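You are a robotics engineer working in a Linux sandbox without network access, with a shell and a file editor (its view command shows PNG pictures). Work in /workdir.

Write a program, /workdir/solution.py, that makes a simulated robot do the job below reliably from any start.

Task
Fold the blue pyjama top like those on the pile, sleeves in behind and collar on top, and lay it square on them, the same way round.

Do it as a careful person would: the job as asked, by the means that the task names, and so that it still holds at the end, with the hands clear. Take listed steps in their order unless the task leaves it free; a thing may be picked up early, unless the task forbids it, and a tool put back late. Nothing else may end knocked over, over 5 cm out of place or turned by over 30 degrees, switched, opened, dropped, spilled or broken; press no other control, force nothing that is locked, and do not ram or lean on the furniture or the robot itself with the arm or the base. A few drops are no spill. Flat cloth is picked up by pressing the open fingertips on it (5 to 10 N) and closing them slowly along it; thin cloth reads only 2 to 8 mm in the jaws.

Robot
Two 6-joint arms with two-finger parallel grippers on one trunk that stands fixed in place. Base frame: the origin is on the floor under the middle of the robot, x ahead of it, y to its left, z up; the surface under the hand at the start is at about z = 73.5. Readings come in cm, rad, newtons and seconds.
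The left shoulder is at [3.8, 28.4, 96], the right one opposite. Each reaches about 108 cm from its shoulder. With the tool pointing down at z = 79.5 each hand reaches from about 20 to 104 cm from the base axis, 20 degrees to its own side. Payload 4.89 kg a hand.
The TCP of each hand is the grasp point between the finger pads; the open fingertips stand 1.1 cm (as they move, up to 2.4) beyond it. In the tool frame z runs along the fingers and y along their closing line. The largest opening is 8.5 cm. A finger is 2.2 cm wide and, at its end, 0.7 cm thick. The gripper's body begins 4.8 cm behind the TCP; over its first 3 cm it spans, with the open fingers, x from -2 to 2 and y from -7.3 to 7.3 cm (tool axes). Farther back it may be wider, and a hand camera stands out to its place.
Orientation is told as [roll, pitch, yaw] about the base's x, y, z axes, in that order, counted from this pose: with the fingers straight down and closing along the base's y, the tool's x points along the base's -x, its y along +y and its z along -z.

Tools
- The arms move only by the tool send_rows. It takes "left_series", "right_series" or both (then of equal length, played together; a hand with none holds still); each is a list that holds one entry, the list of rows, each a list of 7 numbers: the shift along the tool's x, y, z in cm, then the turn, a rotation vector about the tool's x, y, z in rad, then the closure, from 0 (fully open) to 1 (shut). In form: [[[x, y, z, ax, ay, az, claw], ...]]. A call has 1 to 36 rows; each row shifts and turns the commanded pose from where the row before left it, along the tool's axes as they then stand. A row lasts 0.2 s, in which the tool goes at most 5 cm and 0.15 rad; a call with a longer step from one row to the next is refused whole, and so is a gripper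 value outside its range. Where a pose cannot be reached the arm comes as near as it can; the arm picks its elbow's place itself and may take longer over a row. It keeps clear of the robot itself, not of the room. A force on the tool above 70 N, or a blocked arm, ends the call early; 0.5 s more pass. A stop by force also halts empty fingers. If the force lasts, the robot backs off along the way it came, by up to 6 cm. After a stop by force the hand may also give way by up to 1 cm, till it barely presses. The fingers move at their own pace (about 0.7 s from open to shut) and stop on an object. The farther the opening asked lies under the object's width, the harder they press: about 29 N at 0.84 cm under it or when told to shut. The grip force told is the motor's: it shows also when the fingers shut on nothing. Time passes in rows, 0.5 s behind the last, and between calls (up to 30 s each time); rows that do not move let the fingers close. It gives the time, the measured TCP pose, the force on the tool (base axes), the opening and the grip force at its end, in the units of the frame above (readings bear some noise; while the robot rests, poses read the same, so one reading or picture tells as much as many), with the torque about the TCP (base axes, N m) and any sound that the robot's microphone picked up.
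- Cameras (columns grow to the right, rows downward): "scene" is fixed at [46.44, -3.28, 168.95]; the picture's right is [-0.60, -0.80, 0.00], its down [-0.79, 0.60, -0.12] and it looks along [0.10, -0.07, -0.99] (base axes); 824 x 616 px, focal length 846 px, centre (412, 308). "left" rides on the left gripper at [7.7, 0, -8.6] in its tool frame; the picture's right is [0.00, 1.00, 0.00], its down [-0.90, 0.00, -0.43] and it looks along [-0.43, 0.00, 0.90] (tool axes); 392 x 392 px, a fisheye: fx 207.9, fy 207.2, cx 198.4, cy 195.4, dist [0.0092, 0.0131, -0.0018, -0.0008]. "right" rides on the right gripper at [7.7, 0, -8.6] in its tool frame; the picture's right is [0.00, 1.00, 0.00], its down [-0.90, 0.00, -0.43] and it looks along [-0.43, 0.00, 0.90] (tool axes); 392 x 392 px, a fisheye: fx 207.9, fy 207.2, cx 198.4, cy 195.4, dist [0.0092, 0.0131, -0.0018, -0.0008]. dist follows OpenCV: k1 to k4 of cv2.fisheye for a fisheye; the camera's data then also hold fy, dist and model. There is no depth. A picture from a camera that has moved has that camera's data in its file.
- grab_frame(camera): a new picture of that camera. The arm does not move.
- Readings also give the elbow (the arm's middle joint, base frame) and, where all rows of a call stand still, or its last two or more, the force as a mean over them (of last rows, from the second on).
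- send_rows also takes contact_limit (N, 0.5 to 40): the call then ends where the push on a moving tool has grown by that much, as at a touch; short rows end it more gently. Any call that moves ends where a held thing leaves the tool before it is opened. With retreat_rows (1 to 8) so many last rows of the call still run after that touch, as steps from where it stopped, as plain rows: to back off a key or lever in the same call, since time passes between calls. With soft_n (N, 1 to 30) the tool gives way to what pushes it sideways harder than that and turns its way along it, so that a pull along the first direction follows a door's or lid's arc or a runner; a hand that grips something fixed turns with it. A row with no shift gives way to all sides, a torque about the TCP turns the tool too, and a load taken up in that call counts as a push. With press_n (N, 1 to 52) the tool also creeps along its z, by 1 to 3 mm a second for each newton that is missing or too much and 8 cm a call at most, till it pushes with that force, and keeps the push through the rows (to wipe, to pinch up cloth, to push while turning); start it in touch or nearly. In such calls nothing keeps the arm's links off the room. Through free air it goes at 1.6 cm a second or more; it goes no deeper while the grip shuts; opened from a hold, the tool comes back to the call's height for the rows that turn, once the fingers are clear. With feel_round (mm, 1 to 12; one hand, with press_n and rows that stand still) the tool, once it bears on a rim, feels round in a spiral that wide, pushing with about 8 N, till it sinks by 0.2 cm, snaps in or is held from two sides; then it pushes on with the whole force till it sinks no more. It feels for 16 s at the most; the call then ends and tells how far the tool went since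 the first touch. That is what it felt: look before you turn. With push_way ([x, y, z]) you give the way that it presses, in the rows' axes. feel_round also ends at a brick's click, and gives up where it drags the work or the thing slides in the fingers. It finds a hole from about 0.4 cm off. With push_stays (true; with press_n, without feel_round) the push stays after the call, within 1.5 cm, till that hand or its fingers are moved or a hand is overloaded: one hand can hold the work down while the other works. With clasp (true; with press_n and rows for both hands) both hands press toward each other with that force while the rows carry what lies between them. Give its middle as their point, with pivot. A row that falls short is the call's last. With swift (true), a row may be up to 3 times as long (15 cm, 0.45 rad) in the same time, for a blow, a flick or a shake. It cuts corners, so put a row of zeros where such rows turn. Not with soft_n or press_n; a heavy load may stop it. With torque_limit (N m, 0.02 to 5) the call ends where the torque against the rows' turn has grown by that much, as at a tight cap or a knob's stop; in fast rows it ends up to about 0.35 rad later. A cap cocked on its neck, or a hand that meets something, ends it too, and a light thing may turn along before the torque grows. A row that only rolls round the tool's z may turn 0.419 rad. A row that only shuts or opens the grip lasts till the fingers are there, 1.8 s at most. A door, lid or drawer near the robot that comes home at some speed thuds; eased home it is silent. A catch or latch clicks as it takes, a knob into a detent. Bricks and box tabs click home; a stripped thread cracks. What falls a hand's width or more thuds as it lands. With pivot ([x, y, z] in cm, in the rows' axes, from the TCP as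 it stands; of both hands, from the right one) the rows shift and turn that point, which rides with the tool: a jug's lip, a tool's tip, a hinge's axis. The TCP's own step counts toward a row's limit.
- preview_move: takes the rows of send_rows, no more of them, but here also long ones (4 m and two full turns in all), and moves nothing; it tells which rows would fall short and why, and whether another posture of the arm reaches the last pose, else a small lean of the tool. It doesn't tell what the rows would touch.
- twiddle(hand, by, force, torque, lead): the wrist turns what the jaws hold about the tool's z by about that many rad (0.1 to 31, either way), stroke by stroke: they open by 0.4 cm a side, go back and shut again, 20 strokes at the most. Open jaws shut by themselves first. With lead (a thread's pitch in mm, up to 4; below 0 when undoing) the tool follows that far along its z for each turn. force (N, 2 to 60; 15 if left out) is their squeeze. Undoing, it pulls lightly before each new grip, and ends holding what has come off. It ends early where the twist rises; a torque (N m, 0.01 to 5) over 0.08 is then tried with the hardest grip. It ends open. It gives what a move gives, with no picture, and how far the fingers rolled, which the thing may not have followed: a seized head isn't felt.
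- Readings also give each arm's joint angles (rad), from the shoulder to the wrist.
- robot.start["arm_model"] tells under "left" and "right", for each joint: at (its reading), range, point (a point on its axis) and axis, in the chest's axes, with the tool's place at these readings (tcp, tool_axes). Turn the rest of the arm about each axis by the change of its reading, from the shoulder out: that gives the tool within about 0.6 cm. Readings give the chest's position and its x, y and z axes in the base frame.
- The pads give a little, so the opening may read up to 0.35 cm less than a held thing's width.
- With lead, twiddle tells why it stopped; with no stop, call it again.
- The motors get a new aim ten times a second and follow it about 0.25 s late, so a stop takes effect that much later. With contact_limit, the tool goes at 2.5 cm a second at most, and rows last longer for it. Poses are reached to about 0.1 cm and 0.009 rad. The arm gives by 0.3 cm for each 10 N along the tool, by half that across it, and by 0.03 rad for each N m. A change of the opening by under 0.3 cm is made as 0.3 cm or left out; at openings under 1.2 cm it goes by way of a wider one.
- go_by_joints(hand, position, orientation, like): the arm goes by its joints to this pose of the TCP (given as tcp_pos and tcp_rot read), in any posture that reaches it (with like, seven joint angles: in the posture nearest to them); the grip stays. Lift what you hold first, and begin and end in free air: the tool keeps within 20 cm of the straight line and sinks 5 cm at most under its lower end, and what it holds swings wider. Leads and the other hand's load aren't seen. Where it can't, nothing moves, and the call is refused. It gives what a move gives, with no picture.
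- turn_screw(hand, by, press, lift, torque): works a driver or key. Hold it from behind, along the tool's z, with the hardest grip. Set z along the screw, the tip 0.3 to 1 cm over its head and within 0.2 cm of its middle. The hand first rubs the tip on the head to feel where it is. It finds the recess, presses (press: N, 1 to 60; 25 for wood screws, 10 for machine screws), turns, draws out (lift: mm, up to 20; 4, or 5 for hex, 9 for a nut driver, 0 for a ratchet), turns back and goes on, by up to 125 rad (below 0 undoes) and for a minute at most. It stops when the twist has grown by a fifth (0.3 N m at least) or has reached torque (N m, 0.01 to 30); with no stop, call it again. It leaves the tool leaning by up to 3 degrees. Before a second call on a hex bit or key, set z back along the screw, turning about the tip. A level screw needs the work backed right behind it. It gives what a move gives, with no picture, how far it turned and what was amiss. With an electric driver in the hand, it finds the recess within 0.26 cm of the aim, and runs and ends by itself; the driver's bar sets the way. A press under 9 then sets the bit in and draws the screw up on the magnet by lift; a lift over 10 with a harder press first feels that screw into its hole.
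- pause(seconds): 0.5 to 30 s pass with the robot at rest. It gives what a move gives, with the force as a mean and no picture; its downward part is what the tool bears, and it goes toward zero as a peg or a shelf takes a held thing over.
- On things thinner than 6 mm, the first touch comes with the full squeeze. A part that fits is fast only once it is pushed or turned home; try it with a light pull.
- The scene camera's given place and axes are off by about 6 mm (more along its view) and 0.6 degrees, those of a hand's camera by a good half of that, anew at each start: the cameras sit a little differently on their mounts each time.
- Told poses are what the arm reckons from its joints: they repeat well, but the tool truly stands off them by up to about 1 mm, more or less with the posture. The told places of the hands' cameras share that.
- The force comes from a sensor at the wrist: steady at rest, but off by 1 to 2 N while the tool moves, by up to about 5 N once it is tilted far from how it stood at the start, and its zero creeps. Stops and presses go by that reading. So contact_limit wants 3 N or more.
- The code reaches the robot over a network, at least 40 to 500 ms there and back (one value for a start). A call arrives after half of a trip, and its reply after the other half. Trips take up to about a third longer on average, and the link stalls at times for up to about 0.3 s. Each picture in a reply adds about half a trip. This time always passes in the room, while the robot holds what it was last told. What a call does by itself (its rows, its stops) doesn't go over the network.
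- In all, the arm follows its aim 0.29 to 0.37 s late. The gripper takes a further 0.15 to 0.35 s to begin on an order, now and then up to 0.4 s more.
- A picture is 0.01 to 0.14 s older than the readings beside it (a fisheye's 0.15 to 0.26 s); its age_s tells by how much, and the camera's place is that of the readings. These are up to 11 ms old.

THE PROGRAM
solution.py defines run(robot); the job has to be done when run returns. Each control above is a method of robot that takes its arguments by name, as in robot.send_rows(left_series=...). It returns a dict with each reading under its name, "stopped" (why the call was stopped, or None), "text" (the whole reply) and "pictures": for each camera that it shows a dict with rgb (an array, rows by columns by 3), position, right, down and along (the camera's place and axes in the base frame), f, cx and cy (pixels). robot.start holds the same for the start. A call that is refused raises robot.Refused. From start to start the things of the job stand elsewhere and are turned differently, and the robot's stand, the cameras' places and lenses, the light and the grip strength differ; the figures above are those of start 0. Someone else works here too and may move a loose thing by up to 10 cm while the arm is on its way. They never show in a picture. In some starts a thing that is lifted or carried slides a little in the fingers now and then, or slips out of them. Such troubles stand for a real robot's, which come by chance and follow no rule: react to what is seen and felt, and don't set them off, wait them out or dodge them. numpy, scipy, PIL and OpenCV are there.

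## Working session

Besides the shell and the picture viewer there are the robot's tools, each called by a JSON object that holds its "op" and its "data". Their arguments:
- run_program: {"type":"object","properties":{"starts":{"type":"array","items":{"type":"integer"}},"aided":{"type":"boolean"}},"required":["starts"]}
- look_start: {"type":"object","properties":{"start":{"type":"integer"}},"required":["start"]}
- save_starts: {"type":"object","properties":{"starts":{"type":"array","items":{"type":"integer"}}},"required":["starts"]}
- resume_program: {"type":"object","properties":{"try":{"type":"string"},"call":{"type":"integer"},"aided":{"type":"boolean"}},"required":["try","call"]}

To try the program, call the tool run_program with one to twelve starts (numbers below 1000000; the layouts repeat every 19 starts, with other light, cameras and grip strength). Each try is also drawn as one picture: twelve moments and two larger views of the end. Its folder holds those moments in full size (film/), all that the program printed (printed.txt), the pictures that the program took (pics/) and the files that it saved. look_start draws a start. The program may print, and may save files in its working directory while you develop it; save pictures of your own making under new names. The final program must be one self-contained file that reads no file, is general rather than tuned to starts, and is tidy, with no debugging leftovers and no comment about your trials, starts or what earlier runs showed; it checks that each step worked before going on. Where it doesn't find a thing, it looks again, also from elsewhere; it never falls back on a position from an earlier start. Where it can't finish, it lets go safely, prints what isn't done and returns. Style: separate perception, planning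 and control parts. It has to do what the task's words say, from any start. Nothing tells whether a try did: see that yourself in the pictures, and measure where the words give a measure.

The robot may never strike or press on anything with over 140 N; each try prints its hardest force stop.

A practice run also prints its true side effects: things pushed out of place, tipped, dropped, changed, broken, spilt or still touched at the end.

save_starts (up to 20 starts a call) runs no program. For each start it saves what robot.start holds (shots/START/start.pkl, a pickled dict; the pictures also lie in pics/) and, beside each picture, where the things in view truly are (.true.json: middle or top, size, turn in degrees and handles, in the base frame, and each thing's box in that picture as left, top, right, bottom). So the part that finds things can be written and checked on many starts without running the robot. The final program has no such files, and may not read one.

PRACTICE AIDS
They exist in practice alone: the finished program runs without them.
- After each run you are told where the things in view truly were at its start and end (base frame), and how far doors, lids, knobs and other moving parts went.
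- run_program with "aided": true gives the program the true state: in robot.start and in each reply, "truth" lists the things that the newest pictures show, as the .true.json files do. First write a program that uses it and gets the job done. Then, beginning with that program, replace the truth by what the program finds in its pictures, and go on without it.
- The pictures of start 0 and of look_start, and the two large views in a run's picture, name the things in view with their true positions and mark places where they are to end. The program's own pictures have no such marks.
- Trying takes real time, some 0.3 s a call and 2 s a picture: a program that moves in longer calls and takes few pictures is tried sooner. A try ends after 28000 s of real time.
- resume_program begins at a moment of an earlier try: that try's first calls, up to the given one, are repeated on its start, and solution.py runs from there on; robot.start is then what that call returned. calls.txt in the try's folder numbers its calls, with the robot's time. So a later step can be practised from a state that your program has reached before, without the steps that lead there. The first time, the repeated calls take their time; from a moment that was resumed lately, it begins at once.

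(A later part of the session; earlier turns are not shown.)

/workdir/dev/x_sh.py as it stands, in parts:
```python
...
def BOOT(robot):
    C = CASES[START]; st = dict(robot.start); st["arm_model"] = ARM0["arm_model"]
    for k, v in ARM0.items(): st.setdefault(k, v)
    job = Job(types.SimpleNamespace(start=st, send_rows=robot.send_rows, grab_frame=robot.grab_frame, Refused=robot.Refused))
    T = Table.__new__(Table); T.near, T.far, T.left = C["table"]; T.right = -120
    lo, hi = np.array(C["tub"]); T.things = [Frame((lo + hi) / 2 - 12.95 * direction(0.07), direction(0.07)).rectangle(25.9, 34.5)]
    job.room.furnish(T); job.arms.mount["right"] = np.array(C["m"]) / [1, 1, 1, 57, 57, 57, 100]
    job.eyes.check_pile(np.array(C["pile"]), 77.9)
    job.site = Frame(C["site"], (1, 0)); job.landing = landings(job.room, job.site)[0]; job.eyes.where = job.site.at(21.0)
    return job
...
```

View /workdir/runs/032_start216/film.png

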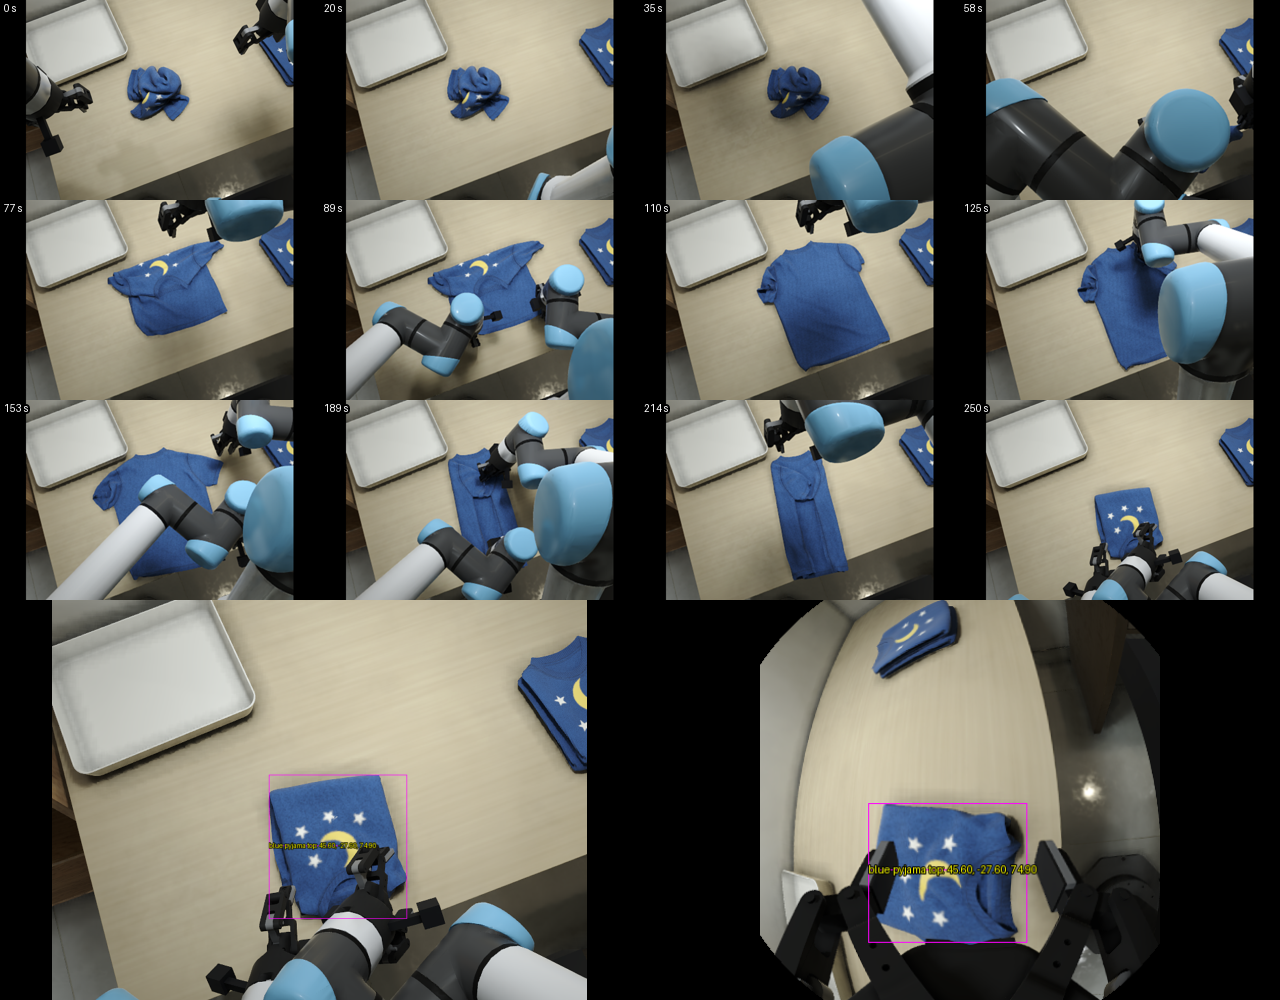

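View /workdir/runs/032_start208/film.png

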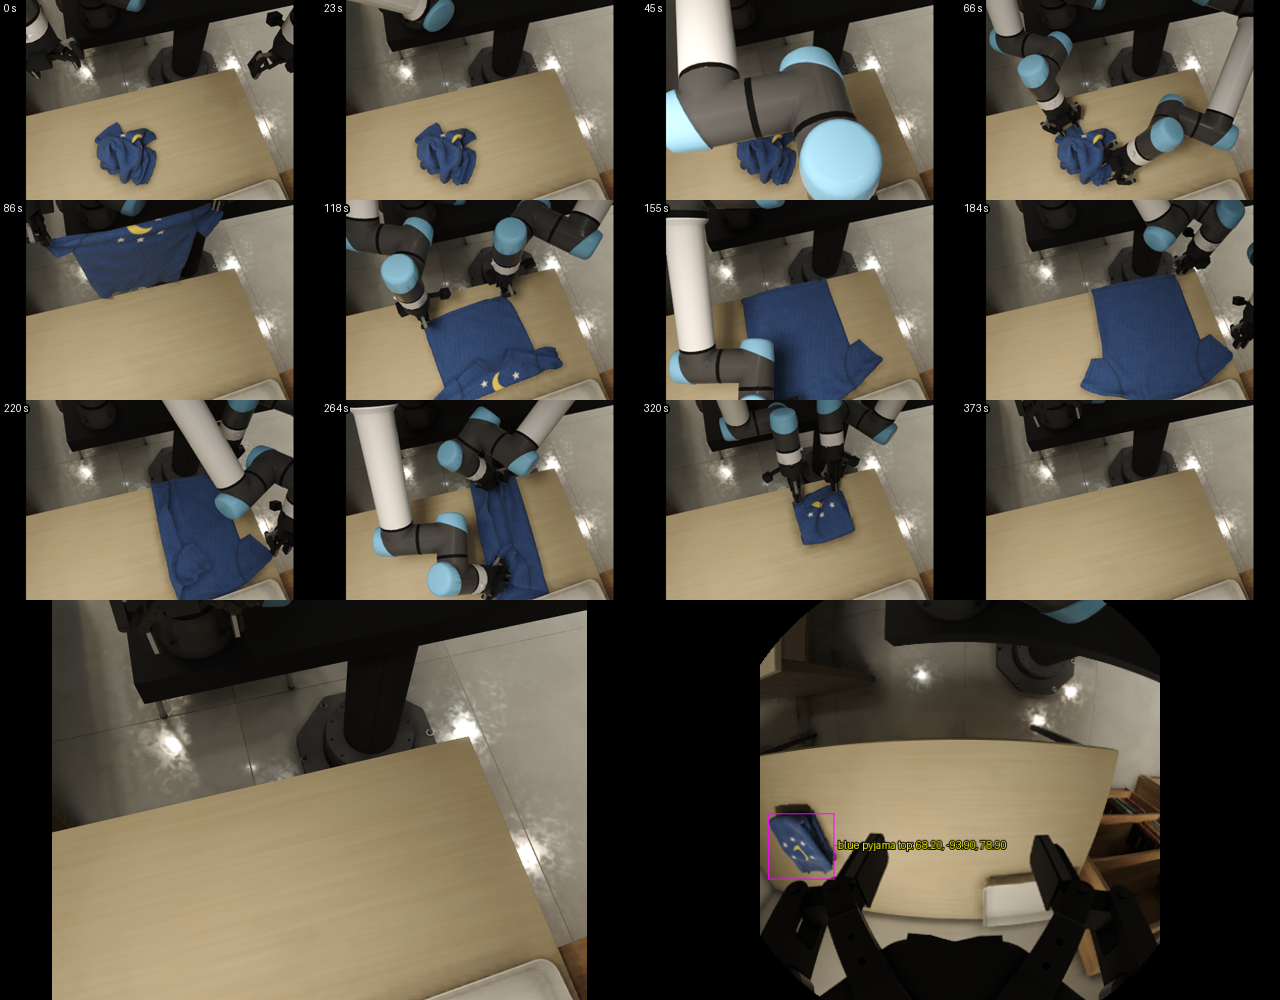

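```bash
cd /workdir/dev; tail -22 ../runs/032_start216/log.txt | cut -c1-220; echo; grep -v send_rows$ ../runs/032_start208/calls.txt | grep -v grab_frame$; sed -n 88,137p ../runs/032_start208/calls.txt | tr '\n' ';'; echo; grep -n "" ../runs/032_start208/log.txt | sed -n '/SIDE -1/,/PACKET/p' | cut -c1-200; echo; cat ../runs/032_start227/calls.txt | tr '\n' ';' | sed 's/send_rows/m/g; s/grab_frame/PIC/g'
```

```text
  mv t=166.9 w=38 n=18  | l [ 35.11 -18.61  83.26  -1.72   0.05   0.3 ] g1.5 F[0.0, 0.0, 0.0] | r [ 33.03 -32.19  83.26   1.42   0.05   0.3 ] g1.5 F[0.0, 0.0, 0.0] 
  mv t=168.2 w=38 n=3 {'contact_limit': 10.0} | l [ 35.11 -18.61  76.26  -1.72   0.05   0.3 ] g1.5 F[0.0, 0.0, 0.0] | r [ 33.03 -32.19  76.26   1.42   0.05   0.3 ] g1.5 F[0.0, 0.0, 0.0] 
  mv t=169.5 w=38 n=3 {'press_n': 7.0} | l [ 35.11 -18.61  76.26  -1.72   0.05   0.3 ] g1.5 F[0.0, 0.0, 0.0] | r [ 33.03 -32.19  76.26   1.42   0.05   0.3 ] g1.5 F[0.0, 0.0, 0.0] 
  mv t=170.8 w=38 n=3 {'press_n': 7.0} | l [ 35.11 -18.61  76.26  -1.72   0.05   0.3 ] g1.5 F[0.0, 0.0, 0.0] | r [ 33.03 -32.19  76.26   1.42   0.05   0.3 ] g1.5 F[0.0, 0.0, 0.0] 
  mv t=172.1 w=38 n=3 {'press_n': 7.0} | l [ 35.11 -18.61  76.26  -1.72   0.05   0.3 ] g1.5 F[0.0, 0.0, 0.0] | r [ 33.03 -32.19  76.26   1.42   0.05   0.3 ] g1.5 F[0.0, 0.0, 0.0] 
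  mv t=173.8 w=38 n=5 {'press_n': 7.0} | l [ 33.83 -18.41  76.26  -1.72   0.05   0.3 ] g1.5 F[0.0, 0.0, 0.0] | r [ 31.75 -31.99  76.26   1.42   0.05   0.3 ] g1.5 F[0.0, 0.0, 0.0] 
  mv t=174.7 w=38 n=1  | l [ 33.83 -18.41  80.26  -1.72   0.05   0.3 ] g1.5 F[0.0, 0.0, 0.0] | r [ 31.75 -31.99  80.26   1.42   0.05   0.3 ] g1.5 F[0.0, 0.0, 0.0] 
  mv t=179.2 w=38 n=19  | l [ 38.   40.  113.5  -0.   -0.   -0. ] g8.5 F[0.0, 0.0, 0.0] | r [ 53.94 -28.49 113.5   -0.    -0.    -0.  ] g8.5 F[0.0, 0.0, 0.0] 
VIEW 7 area 781 [ 48.19 -28.29] []
STRIP [ 27.15 -25.17] -0.15 L 43.5 w 18.4
INSET 0.0 drawn 9.6
PLAN twists 1 cost 1.32
  mv t=183.9 w=43 n=20  | l [ 67.19 -23.74  83.37  -1.72  -0.     0.25] g4.1 F[0.0, 0.0, 0.0] | r [ 65.1  -38.03  83.37   1.43   0.09  -0.01] g4.1 F[0.0, 0.0, 0.0] 
  mv t=185.6 w=43 n=5 {'contact_limit': 10.0} | l [ 67.19 -23.74  76.37  -1.72   0.09  -0.01] g4.1 F[0.0, 0.0, 0.0] | r [ 65.1  -38.03  76.37   1.43   0.09  -0.01] g4.1 F[0.0, 0.0, 0.0] 
  mv t=186.9 w=43 n=3 {'press_n': 7.0} | l [ 67.19 -23.74  76.37  -1.72   0.09  -0.01] g4.1 F[0.0, 0.0, 0.0] | r [ 65.1  -38.03  76.37   1.43   0.09  -0.01] g4.1 F[0.0, 0.0, 0.0] 
  mv t=188.2 w=43 n=3 {'press_n': 7.0} | l [ 67.19 -23.74  76.37  -1.72   0.09  -0.01] g4.1 F[0.0, 0.0, 0.0] | r [ 65.1  -38.03  76.37   1.43   0.09  -0.01] g4.1 F[0.0, 0.0, 0.0] 
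  mv t=189.5 w=43 n=3 {'press_n': 7.0} | l [ 67.19 -23.74  76.37  -1.72   0.09  -0.01] g4.1 F[0.0, 0.0, 0.0] | r [ 65.1  -38.03  76.37   1.43   0.09  -0.01] g4.1 F[0.0, 0.0, 0.0] 
  mv t=190.6 w=43 n=2 {'press_n': 7.0} | l [ 65.17 -23.44  76.37  -1.72   0.09  -0.01] g0.4 F[0.0, 0.0, 0.0] | r [ 63.07 -37.73  76.37   1.43   0.09  -0.01] g0.4 F[0.0, 0.0, 0.0] 
  mv t=195.3 w=43 n=20  | l [ 37.89 -18.73  77.67  -1.72  -0.65   0.38] g0.4 F[0.0, 0.0, 0.0] | r [ 36.52 -33.63  77.84   1.43  -0.25   0.43] g0.4 F[0.0, 0.0, 0.0] 
  mv t=196.4 w=43 n=2  | l [ 37.3  -18.61  77.67  -1.72  -0.65   0.38] g1.8 F[0.0, 0.0, 0.0] | r [ 35.95 -33.43  77.84   1.43  -0.25   0.43] g1.8 F[0.0, 0.0, 0.0] 
  mv t=197.7 w=43 n=3  | l [ 34.25 -17.21  80.23  -1.72  -0.65   0.38] g1.8 F[0.0, 0.0, 0.0] | r [ 34.18 -31.63  80.91   1.43  -0.25   0.43] g1.8 F[0.0, 0.0, 0.0] 
  mv t=202.2 w=43 n=19  | l [ 38.   40.  113.5  -0.   -0.   -0. ] g8.5 F[0.0, 0.0, 0.0] | r [ 42.63 -26.91 103.5   -0.     0.    -0.  ] g8.5 F[0.0, 0.0, 0.0] 

88 228.9 s send_rows;89 230.5 s send_rows;90 232.6 s send_rows;91 233.8 s send_rows;92 235.1 s send_rows;93 241.1 s send_rows;94 241.4 s grab_frame;95 250.8 s send_rows;96 251.1 s grab_frame;97 255.3 s send_rows;98 256.9 s send_rows;99 259.0 s send_rows;100 262.4 s send_rows;101 264.5 s send_rows;102 266.1 s send_rows;103 270.9 s send_rows;104 271.2 s grab_frame;105 276.1 s send_rows;106 276.4 s grab_frame;107 280.5 s send_rows;108 282.1 s send_rows;109 284.4 s send_rows;110 285.6 s send_rows;111 290.2 s send_rows;112 290.5 s grab_frame;113 303.8 s send_rows;114 304.1 s grab_frame;115 308.2 s send_rows;116 310.6 s send_rows;117 312.1 s send_rows;118 314.7 s send_rows;119 319.8 s send_rows;120 321.9 s send_rows;121 323.5 s send_rows;122 329.5 s send_rows;123 329.8 s grab_frame;124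 335.3 s send_rows;125 335.6 s grab_frame;126 341.9 s send_rows;127 342.2 s grab_frame;128 346.4 s send_rows;129 347.9 s send_rows;130 350.0 s send_rows;131 358.2 s send_rows;132 361.3 s send_rows;133 363.4 s send_rows;134 365.0 s send_rows;135 368.4 s send_rows;136 368.7 s grab_frame;137 373.1 s send_rows;
93:SIDE -1 [-8.64 -8.7  -8.76 -9.22 -9.28 -9.14 -9.2  -9.24 -9.32 -8.18]
94:PLAN twists 1 cost 0.69
95:  mv t=149.6 w=60 n=15  | l [41.22 -5.86 83.22 -0.04 -0.15  0.1 ] g3.2 F[0.0, 0.0, 0.0] | r [72.63  2.44 83.25 -0.04 -0.45  0.11] g3.2 F[0.0, 0.0, 0.0] 
96:  mv t=150.9 w=60 n=3 {'contact_limit': 10.0} | l [41.22 -5.86 76.22 -0.04 -0.15  0.1 ] g3.2 F[0.0, 0.0, 0.0] | r [72.63  2.44 76.25 -0.04 -0.45  0.11] g3.2 F[0.0, 0.0, 0.0] 
97:  mv t=152.2 w=60 n=3 {'press_n': 7.0} | l [41.22 -5.86 76.22 -0.04 -0.15  0.1 ] g3.2 F[0.0, 0.0, 0.0] | r [72.63  2.44 76.25 -0.04 -0.45  0.11] g3.2 F[0.0, 0.0, 0.0] 
98:  mv t=153.5 w=60 n=3 {'press_n': 7.0} | l [41.22 -5.86 76.22 -0.04 -0.15  0.1 ] g3.2 F[0.0, 0.0, 0.0] | r [72.63  2.44 76.25 -0.04 -0.45  0.11] g3.2 F[0.0, 0.0, 0.0] 
99:  mv t=154.8 w=60 n=3 {'press_n': 7.0} | l [41.22 -5.86 76.22 -0.04 -0.15  0.1 ] g3.2 F[0.0, 0.0, 0.0] | r [72.63  2.44 76.25 -0.04 -0.45  0.11] g3.2 F[0.0, 0.0, 0.0] 
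100:  mv t=155.9 w=60 n=2 {'press_n': 7.0} | l [41.16 -7.45 76.22 -0.04 -0.15  0.1 ] g0.4 F[0.0, 0.0, 0.0] | r [72.57  0.84 76.25 -0.04 -0.45  0.11] g0.4 F[0.0, 0.0, 0.0] 
101:  mv t=159.0 w=60 n=12  | l [ 41.14 -18.15  76.89  -0.04  -0.02  -0.6 ] g0.4 F[0.0, 0.0, 0.0] | r [ 72.66 -26.46  76.89  -0.04  -0.02  -0.6 ] g0.4 F[0.0, 0.0, 0.0] 
102:  mv t=160.1 w=60 n=2  | l [ 41.12 -18.75  76.89  -0.04  -0.02  -0.6 ] g1.8 F[0.0, 0.0, 0.0] | r [ 72.64 -27.06  76.89  -0.04  -0.02  -0.6 ] g1.8 F[0.0, 0.0, 0.0] 
103:  mv t=161.4 w=60 n=3  | l [ 41.02 -21.73  79.78  -0.04  -0.02  -0.6 ] g1.8 F[0.0, 0.0, 0.0] | r [ 72.54 -30.04  79.78  -0.04  -0.02  -0.6 ] g1.8 F[0.0, 0.0, 0.0] 
104:  mv t=165.9 w=60 n=19  | l [ 38.   40.  113.5   0.    0.   -0. ] g8.5 F[0.0, 0.0, 0.0] | r [ 64.9 -16.7 113.5   0.   -0.    0. ] g8.5 F[0.0, 0.0, 0.0] 
105:VIEW 6 area 1149 [ 60.06 -16.3 ] []
106:SIDE 1 [15.55 16.25 16.36 16.47 16.57 16.48 21.39 23.7  25.   17.5 ]
107:PLAN twists 1 cost 13.57
108:PLAN twists 5 cost 1.31/0.9
109:  mv t=169.6 w=64 n=15  | l [41.44 -5.63 83.17 -0.03  0.    0.09] g3.2 F[0.0, 0.0, 0.0] | r [73.11  2.24 83.26  0.87 -0.24 -0.19] g3.2 F[0.0, 0.0, 0.0] 
110:  mv t=170.9 w=64 n=3 {'contact_limit': 10.0} | l [41.44 -5.63 76.17 -0.03  0.    0.09] g3.2 F[0.0, 0.0, 0.0] | r [73.11  2.24 76.26  0.87 -0.24 -0.19] g3.2 F[0.0, 0.0, 0.0] 
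111:  mv t=172.2 w=64 n=3 {'press_n': 7.0} | l [41.44 -5.63 76.17 -0.03  0.    0.09] g3.2 F[0.0, 0.0, 0.0] | r [73.11  2.24 76.26  0.87 -0.24 -0.19] g3.2 F[0.0, 0.0, 0.0] 
112:  mv t=173.5 w=64 n=3 {'press_n': 7.0} | l [41.44 -5.63 76.17 -0.03  0.    0.09] g3.2 F[0.0, 0.0, 0.0] | r [73.11  2.24 76.26  0.87 -0.24 -0.19] g3.2 F[0.0, 0.0, 0.0] 
113:  mv t=174.8 w=64 n=3 {'press_n': 7.0} | l [41.44 -5.63 76.17 -0.03  0.    0.09] g3.2 F[0.0, 0.0, 0.0] | r [73.11  2.24 76.26  0.87 -0.24 -0.19] g3.2 F[0.0, 0.0, 0.0] 
114:  mv t=175.9 w=64 n=2 {'press_n': 7.0} | l [41.4  -7.22 76.17 -0.03  0.    0.09] g0.4 F[0.0, 0.0, 0.0] | r [74.34  1.22 76.26  0.87 -0.24 -0.19] g0.4 F[0.0, 0.0, 0.0] 
115:  mv t=179.0 w=64 n=12  | l [ 41.11 -18.31  76.89  -0.03  -0.02  -0.6 ] g0.4 F[0.0, 0.0, 0.0] | r [ 72.89 -26.37  76.89   0.87  -0.02  -0.6 ] g0.4 F[0.0, 0.0, 0.0] 
116:  mv t=180.1 w=64 n=2  | l [ 41.09 -18.91  76.89  -0.03  -0.02  -0.6 ] g1.8 F[0.0, 0.0, 0.0] | r [ 72.88 -26.97  76.89   0.87  -0.02  -0.6 ] g1.8 F[0.0, 0.0, 0.0] 
117:  mv t=181.4 w=64 n=3  | l [ 41.01 -21.89  79.78  -0.03  -0.02  -0.6 ] g1.8 F[0.0, 0.0, 0.0] | r [ 72.8  -29.94  79.78   0.87  -0.02  -0.6 ] g1.8 F[0.0, 0.0, 0.0] 
118:  mv t=185.9 w=64 n=19  | l [ 38.   40.  113.5   0.    0.   -0. ] g8.5 F[0.0, 0.0, 0.0] | r [ 64.86 -16.3  113.5   -0.     0.     0.  ] g8.5 F[0.0, 0.0, 0.0] 
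119:VIEW 7 area 734 [ 59.03 -22.28] []
120:SIDE 1 [7.96 8.2  8.3  8.35 8.24 8.3  8.17 8.24 8.11 7.98]
121:CRAMP 2.0 [ 81.49 -24.01]
122:PLAN twists 1 cost 0.12
123:  mv t=190.0 w=65 n=17  | l [ 44.62 -15.04  83.1   -1.64  -0.    -0.  ] g1.5 F[0.0, 0.0, 0.0] | r [ 43.67 -27.84  83.21   1.5   -0.01  -0.15] g1.5 F[0.0, 0.0, 0.0] 
124:  mv t=191.3 w=65 n=3 {'contact_limit': 10.0} | l [ 44.62 -15.04  76.1   -1.64  -0.    -0.  ] g1.5 F[0.0, 0.0, 0.0] | r [ 43.67 -27.84  76.21   1.5   -0.01  -0.15] g1.5 F[0.0, 0.0, 0.0] 
125:  mv t=192.6 w=65 n=3 {'press_n': 7.0} | l [ 44.62 -15.04  76.1   -1.64  -0.    -0.  ] g1.5 F[0.0, 0.0, 0.0] | r [ 43.67 -27.84  76.21   1.5   -0.01  -0.15] g1.5 F[0.0, 0.0, 0.0] 
126:  mv t=193.9 w=65 n=3 {'press_n': 7.0} | l [ 44.62 -15.04  76.1   -1.64  -0.    -0.  ] g1.5 F[0.0, 0.0, 0.0] | r [ 43.67 -27.84  76.21   1.5   -0.01  -0.15] g1.5 F[0.0, 0.0, 0.0] 
127:  mv t=195.2 w=65 n=3 {'press_n': 7.0} | l [ 44.62 -15.04  76.1   -1.64  -0.    -0.  ] g1.5 F[0.0, 0.0, 0.0] | r [ 43.67 -27.84  76.21   1.5   -0.01  -0.15] g1.5 F[0.0, 0.0, 0.0] 
128:  mv t=197.3 w=65 n=7 {'press_n': 7.0} | l [ 42.05 -14.85  76.1   -1.64  -0.    -0.  ] g1.5 F[0.0, 0.0, 0.0] | r [ 41.11 -27.65  76.21   1.5   -0.01  -0.15] g1.5 F[0.0, 0.0, 0.0] 
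129:  mv t=198.2 w=65 n=1  | l [ 42.05 -14.85  80.1   -1.64  -0.    -0.  ] g1.5 F[0.0, 0.0, 0.0] | r [ 41.11 -27.65  80.21   1.5   -0.01  -0.15] g1.5 F[0.0, 0.0, 0.0] 
130:  mv t=202.5 w=65 n=18  | l [ 38.   40.  113.5  -0.   -0.   -0. ] g8.5 F[0.0, 0.0, 0.0] | r [ 63.83 -22.28 113.5   -0.     0.     0.  ] g8.5 F[0.0, 0.0, 0.0] 
131:VIEW 8 area 718 [ 57.31 -21.8 ] []
132:STRIP [ 36.56 -20.75] -0.06 L 42.6 w 17.2
133:INSET 0.1 drawn 9.3
134:PLAN twists 1 cost inf
135:PLAN twists 5 cost 2.15/0.9
136:  mv t=208.0 w=71 n=24  | l [ 76.03 -16.66  83.41  -2.53  -0.43  -0.25] g4.1 F[0.0, 0.0, 0.0] | r [ 74.2  -29.85  83.42   1.51   0.08  -0.15] g4.1 F[0.0, 0.0, 0.0] 
137:  mv t=209.7 w=72 n=5 {'contact_limit': 10.0} | l [ 76.03 -16.66  76.41  -2.53  -0.09  -0.13] g4.1 F[0.0, 0.0, 0.0] | r [ 74.2  -29.85  76.42   1.51   0.08  -0.15] g4.1 F[0.0, 0.0, 0.0] 
138:  mv t=211.0 w=72 n=3 {'press_n': 7.0} | l [ 76.03 -16.66  76.41  -2.53  -0.09  -0.13] g4.1 F[0.0, 0.0, 0.0] | r [ 74.2  -29.85  76.42   1.51   0.08  -0.15] g4.1 F[0.0, 0.0, 0.0] 
139:  mv t=212.3 w=72 n=3 {'press_n': 7.0} | l [ 76.03 -16.66  76.41  -2.53  -0.09  -0.13] g4.1 F[0.0, 0.0, 0.0] | r [ 74.2  -29.85  76.42   1.51   0.08  -0.15] g4.1 F[0.0, 0.0, 0.0] 
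140:  mv t=213.6 w=72 n=3 {'press_n': 7.0} | l [ 76.03 -16.66  76.41  -2.53  -0.09  -0.13] g4.1 F[0.0, 0.0, 0.0] | r [ 74.2  -29.85  76.42   1.51   0.08  -0.15] g4.1 F[0.0, 0.0, 0.0] 
141:  mv t=214.7 w=72 n=2 {'press_n': 7.0} | l [ 74.85 -14.99  76.41  -2.53  -0.09  -0.13] g0.4 F[0.0, 0.0, 0.0] | r [ 72.16 -29.73  76.42   1.51   0.08  -0.15] g0.4 F[0.0, 0.0, 0.0] 
142:  mv t=219.4 w=72 n=20  | l [ 43.75 -14.43  77.72  -2.53  -0.7    0.04] g0.4 F[0.0, 0.0, 0.0] | r [ 44.86 -28.61  77.84   1.51  -0.5    0.  ] g0.4 F[0.0, 0.0, 0.0] 
143:  mv t=220.5 w=72 n=2  | l [ 43.15 -14.39  77.72  -2.53  -0.7    0.04] g1.8 F[0.0, 0.0, 0.0] | r [ 44.86 -28.61  77.84   1.51  -0.5    0.  ] g1.8 F[0.0, 0.0, 0.0] 
144:  mv t=221.8 w=72 n=3  | l [ 39.91 -14.21  80.39  -2.53  -0.7    0.04] g1.8 F[0.0, 0.0, 0.0] | r [ 44.86 -28.61  81.34   1.51  -0.5    0.  ] g1.8 F[0.0, 0.0, 0.0] 
145:  mv t=227.5 w=72 n=25  | l [ 38.   40.  113.5  -0.   -0.    0. ] g8.5 F[0.0, 0.0, 0.0] | r [ 52.14 -21.42 103.5   -0.     0.    -0.  ] g8.5 F[0.0, 0.0, 0.0] 
146:VIEW 9 area 412 [ 50.28 -21.52] []
147:PACKET [ 61.6  -21.54] 3.13 L 25.5 w 18.2 marks [12.04  0.93] []

1 2.5 s m;2 2.8 s PIC;3 3.3 s PIC;4 8.5 s m;5 8.8 s PIC;6 9.3 s PIC;7 15.4 s m;8 15.7 s PIC;9 18.7 s m;10 19.0 s PIC;11 22.8 s m;12 23.1 s PIC;13 28.3 s m;14 28.6 s PIC;15 35.6 s m;16 35.9 s PIC;17 40.1 s m;18 40.4 s PIC;19 45.1 s m;20 45.4 s PIC;21 53.0 s m;22 53.3 s PIC;23 62.2 s m;24 62.5 s PIC;25 66.7 s m;26 68.3 s m;27 72.1 s m;28 75.7 s m;29 76.9 s m;30 78.0 s m;31 79.2 s m;32 80.4 s m;33 81.6 s m;34 82.8 s m;35 84.0 s m;36 85.2 s m;37 89.0 s m;38 90.3 s m;39 91.7 s m;40 96.7 s m;41 97.0 s PIC;42 113.2 s m;43 113.6 s PIC;44 117.9 s m;45 119.5 s m;46 125.7 s m;47 133.1 s m;48 134.5 s m;49 135.8 s m;50 140.6 s m;51 140.9 s PIC;52 145.6 s m;53 145.9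 s PIC;54 150.2 s m;55 151.7 s m;56 153.8 s m;57 156.0 s m;58 158.0 s m;59 159.4 s m;60 164.5 s m;61 164.8 s PIC;62 169.1 s m;63 170.7 s m;64 173.2 s m;65 174.8 s m;66 176.8 s m;67 178.2 s m;68 182.4 s m;69 182.7 s PIC;70 186.4 s m;71 186.7 s PIC;72 190.9 s m;73 192.4 s m;74 194.6 s m;75 195.8 s m;76 199.2 s m;77 199.5 s PIC;78 206.2 s m;79 206.6 s PIC;80 210.7 s m;81 212.3 s m;82 214.4 s m;83 217.6 s m;84 218.9 s m;85 220.5 s m;86 225.5 s m;87 225.8 s PIC;88 230.9 s m;89 232.3 s m;90 236.4 s m;91 236.7 s PIC;92 242.4 s m;93 242.7 s PIC;94 247.1 s m;95 248.8 s m;96 250.8 s m;97 254.0 s m;98 256.1 s m;99 257.6 s m;100 262.6 s m;101 263.0 s PIC;102 268.3 s m;103 268.6 s PIC;104 272.8 s m;105 274.4 s m;106 276.8 s m;107 278.0 s m;108 282.8 s m;109 283.1 s PIC;110 291.6 s m;111 291.9 s PIC;112 296.1 s m;113 297.7 s m;114 299.2 s m;115 301.9 s m;116 307.4 s m;117 308.8 s m;118 310.4 s m;119 315.2 s m;120 315.6 s PIC;121 320.7 s m;122 321.0 s PIC;123 328.4 s m;124 328.8 s PIC;125 333.0 s m;126 334.6 s m;127 337.1 s m;128 345.3 s m;129 349.6 s m;130 352.6 s m;131 354.2 s m;132 357.6 s m;133 357.9 s PIC;134 362.2 s m;
```

```bash
cd /workdir/dev; sed -n '/^class ArmModel/,$p' a_geom.py; grep -n "def pose" -A45 a_geom.py | head -90; sed -n 1,22p a_geom.py; cat fake.py
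```

```text
class ArmModel:
    """Where an arm's links lie for given poses of its hand, with the elbow up."""

    RADII = np.array([6.5, 7.5, 4.8, 4.3, 4.3, 4.3, 2.4, 1.4, 2.6])
    FINGERS = 7

    def __init__(self, start, hand):
        model = start["arm_model"][hand]
        origin = np.array(start["chest position"], float)
        joints, axes = np.array(model["point"], float) + origin, np.array(model["axis"], float)
        side = axes[1]
        self.base = joints[0]
        self.upper, self.fore = (np.linalg.norm(v - (v @ side) * side)
                                 for v in (joints[3] - joints[0], joints[4] - joints[3]))
        self.offsets = [(joints[i] - joints[0]) @ side for i in (1, 3, 5)]
        self.link = abs((joints[6] - joints[5]) @ axes[5])
        self.tool = abs((np.array(model["tcp"]) + origin - joints[5]) @ axes[6])

    def links(self, poses):
        """Returns the room left in the joints (cm, below 0 if none) and both ends of each link."""
        poses = np.atleast_2d(poses)
        tcp, axes = poses[:, :3], tool_axes(poses)
        x, y, z = axes[..., 0], axes[..., 1], axes[..., 2]
        wrist = tcp - self.tool * z
        v = wrist - self.base
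        azimuth = np.arctan2(v[:, 1], v[:, 0]) - np.arcsin(np.clip(self.offsets[2] / np.hypot(v[:, 0], v[:, 1]), -1, 1))
        out = np.stack([np.cos(azimuth), np.sin(azimuth), 0 * azimuth], -1)
        side = np.stack([-out[:, 1], out[:, 0], out[:, 2]], -1)
        fifth = np.cross(z, side)
        fifth /= np.linalg.norm(fifth, axis=1, keepdims=True)
        knuckle = wrist - self.link * fifth
        ahead, above = ((knuckle - self.base) * out).sum(1), knuckle[:, 2] - self.base[2]
        span = np.hypot(ahead, above)
        rise = np.arctan2(above, ahead) + np.arccos(
            np.clip((span ** 2 + self.upper ** 2 - self.fore ** 2) / (2 * span * self.upper), -1, 1))
        elbow = self.base + self.upper * (np.cos(rise)[:, None] * out + np.sin(rise)[:, None] * [0, 0, 1.0])
        spin = np.arctan2((np.cross(x, fifth) * -z).sum(1), -(x * fifth).sum(1))
        spin = poses[:, 3] - azimuth + wrap(spin - poses[:, 3] + azimuth)
        room = np.min([self.upper + self.fore - 1.2 - span, ahead - 14, np.hypot(v[:, 0], v[:, 1]) - 28.5,
                       25 * (2.85 - np.abs(spin)), 30 * (0.9 - np.abs((z * side).sum(1)))], axis=0)
        inward = side * np.sign(self.offsets[2])
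        fore_end = knuckle + side * (self.offsets[1] - self.offsets[2])
        inner, outer = elbow + side * self.offsets[0], elbow + side * self.offsets[1]
        body, tips = (2.3 + poses[:, 6:] / 4) * y, excess(poses[:, 6:] / 2 - 0.3) * y
        ends = [(self.base + side * self.offsets[0], inner), (inner + 2 * inward, outer), (outer, fore_end),
                (fore_end - 2 * inward, knuckle), (knuckle - 2.5 * fifth, wrist), (wrist - 2.5 * z, tcp - 9 * z),
                (tcp - 6 * z - body, tcp - 6 * z + body), (tcp + z - tips - 0.01 * x, tcp + z + tips),
                (tcp - 10 * z, tcp - 8.8 * z + 8 * x)]
        return room, np.stack([e[0] for e in ends], 1), np.stack([e[1] for e in ends], 1)


def link_gap(one, two):
    """The least distance between two arms' links, for each pair of poses."""
    points = one[1][:, :, None] + (one[2] - one[1])[:, :, None] * np.linspace(0, 1, 9)[:, None]
    along = (two[2] - two[1])[:, None, None]
    v = points[:, :, :, None] - two[1][:, None, None]
    share = np.clip((v * along).sum(-1) / (along * along).sum(-1), 0, 1)
    gaps = np.linalg.norm(v - share[..., None] * along, axis=-1).min(2)
    return (gaps - ArmModel.RADII[:, None] - ArmModel.RADII).min((1, 2))

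82:def pose(xy, z, yaw=0.0, lean=UPRIGHT, gap=0.0):
83-    """A hand's pose: place, yaw, the way and angle that its wrist leans, and its opening."""
84-    return np.array([xy[0], xy[1], z, yaw, lean[0], lean[1], gap], float)
85-
86-
87-PARKED = {"left": pose((38.0, 40.0), TABLE_Z + 40, gap=JAW), "right": pose((38.0, -40.0), TABLE_Z + 40, gap=JAW)}
88-
89-
90-def changed(p, xy=None, z=None, yaw=None, lean=None, gap=None):
91-    q = np.array(p, float)
92-    for where, value in ((slice(0, 2), xy), (2, z), (3, yaw), (slice(4, 6), lean), (6, gap)):
93-        if value is not None:
94-            q[where] = value
95-    return q
96-
97-
98-def tool_axes(poses):
99-    """The tool's axes as matrix columns, for one pose or for rows of poses."""
100-    p = np.asarray(poses, float)
101-    zero = np.zeros_like(p[..., 0])
102-    lean = Rotation.from_rotvec(np.stack([-p[..., 5], p[..., 4], zero], -1))
103-    spin = Rotation.from_rotvec(np.stack([zero, zero, p[..., 3]], -1))
104-    return (lean * spin).as_matrix() * [-1.0, 1.0, -1.0]
105-
106-
107-def densify(paths, step=4.8, turn=0.14):
108-    """Cuts the hands' equally long lists of poses into short steps, without the first poses."""
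109-    rows = {hand: [] for hand in paths}
110-    for i in range(1, len(next(iter(paths.values())))):
111-        count = 1
112-        for path in paths.values():
113-            d = path[i] - path[i - 1]
114-            swing = np.hypot(d[3], np.hypot(d[4], d[5])) * 1.04
115-            count = max(count, int(np.ceil(np.linalg.norm(d[:3]) / step)), int(np.ceil(swing / turn)))
116-        for hand, path in paths.items():
117-            rows[hand] += [path[i - 1] + (path[i] - path[i - 1]) * (k + 1) / count for k in range(count)]
118-    return {hand: np.array(r) for hand, r in rows.items()}
119-
120-
121-def hull(points):
122-    return points[ConvexHull(points).vertices]
123-
124-
125-class Frame:
126-    """Axes on the table: `up` runs from a garment's hem to its collar, `across` to the left of that."""
127-
"""Folds a pyjama top like those on its pile and lays it on them.

Lengths are in cm and angles in rad, in the robot's base frame.
"""
import itertools

import cv2
import numpy as np
from scipy import ndimage, optimize
from scipy.spatial import ConvexHull
from scipy.spatial.transform import Rotation

HANDS = ("left", "right")
TABLE_Z = 73.5
TIP = 2.4                   # how far the shut fingertips stand beyond the TCP
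JAW = 8.5                   # largest opening
TOUCH_Z = TABLE_Z + TIP     # height of the TCP with the shut fingertips on the table
UPRIGHT = np.zeros(2)       # no lean of the wrist

# Half the outline of the top as it lies flat: (from the hem toward the collar, from the middle line).
PATTERN = np.array([(0, 15.3), (25, 15.8), (25, 19.8), (32.3, 23.6), (37.5, 15.8), (41, 7), (42.7, 5.2), (41.9, 0)])
PATTERN = np.vstack([PATTERN, PATTERN[-2::-1] * [1, -1]])
"""Kinematic stand-in for the robot: checks rows and replays a drawn top view."""
import pickle, numpy as np
from scipy.spatial.transform import Rotation
class Fake:
    class Refused(Exception): pass
    def __init__(s, start):
        s.start=pickle.load(open(f'/workdir/shots/{start}/start.pkl','rb')); s.r=dict(s.start); s.t=0
        s.P={h:np.array(s.r[h+'_tcp_pos']) for h in('left','right')}
        s.R={h:Rotation.from_euler('xyz',s.r[h+'_tcp_rot']).as_matrix()@np.diag([-1.,1,-1]) for h in s.P}
    def send_rows(s, **k):
        for h in s.P:
            for row in k.get(h+'_series',[[]])[0]:
                assert np.linalg.norm(row[:3])<=5 and np.linalg.norm(row[3:6])<=0.15 and 0<=row[6]<=1,row
                s.P[h]=s.P[h]+s.R[h]@row[:3]; s.R[h]=s.R[h]@Rotation.from_rotvec(row[3:6]).as_matrix(); s.r[h+'_finger_gap']=round(max(0.4,8.5*(1-row[6])),2)
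            s.r[h+'_tcp_pos']=list(s.P[h]); s.r[h+'_tcp_rot']=list(Rotation.from_matrix(s.R[h]@np.diag([-1.,1,-1])).as_euler('xyz'))
        n=max(len(k.get(h+'_series',[[]])[0]) for h in s.P); assert 0<n<=36
        s.t+=0.2*n+0.7; s.r['time']=s.t
        return dict(s.r)
    def grab_frame(s, camera): return dict(s.r)
```

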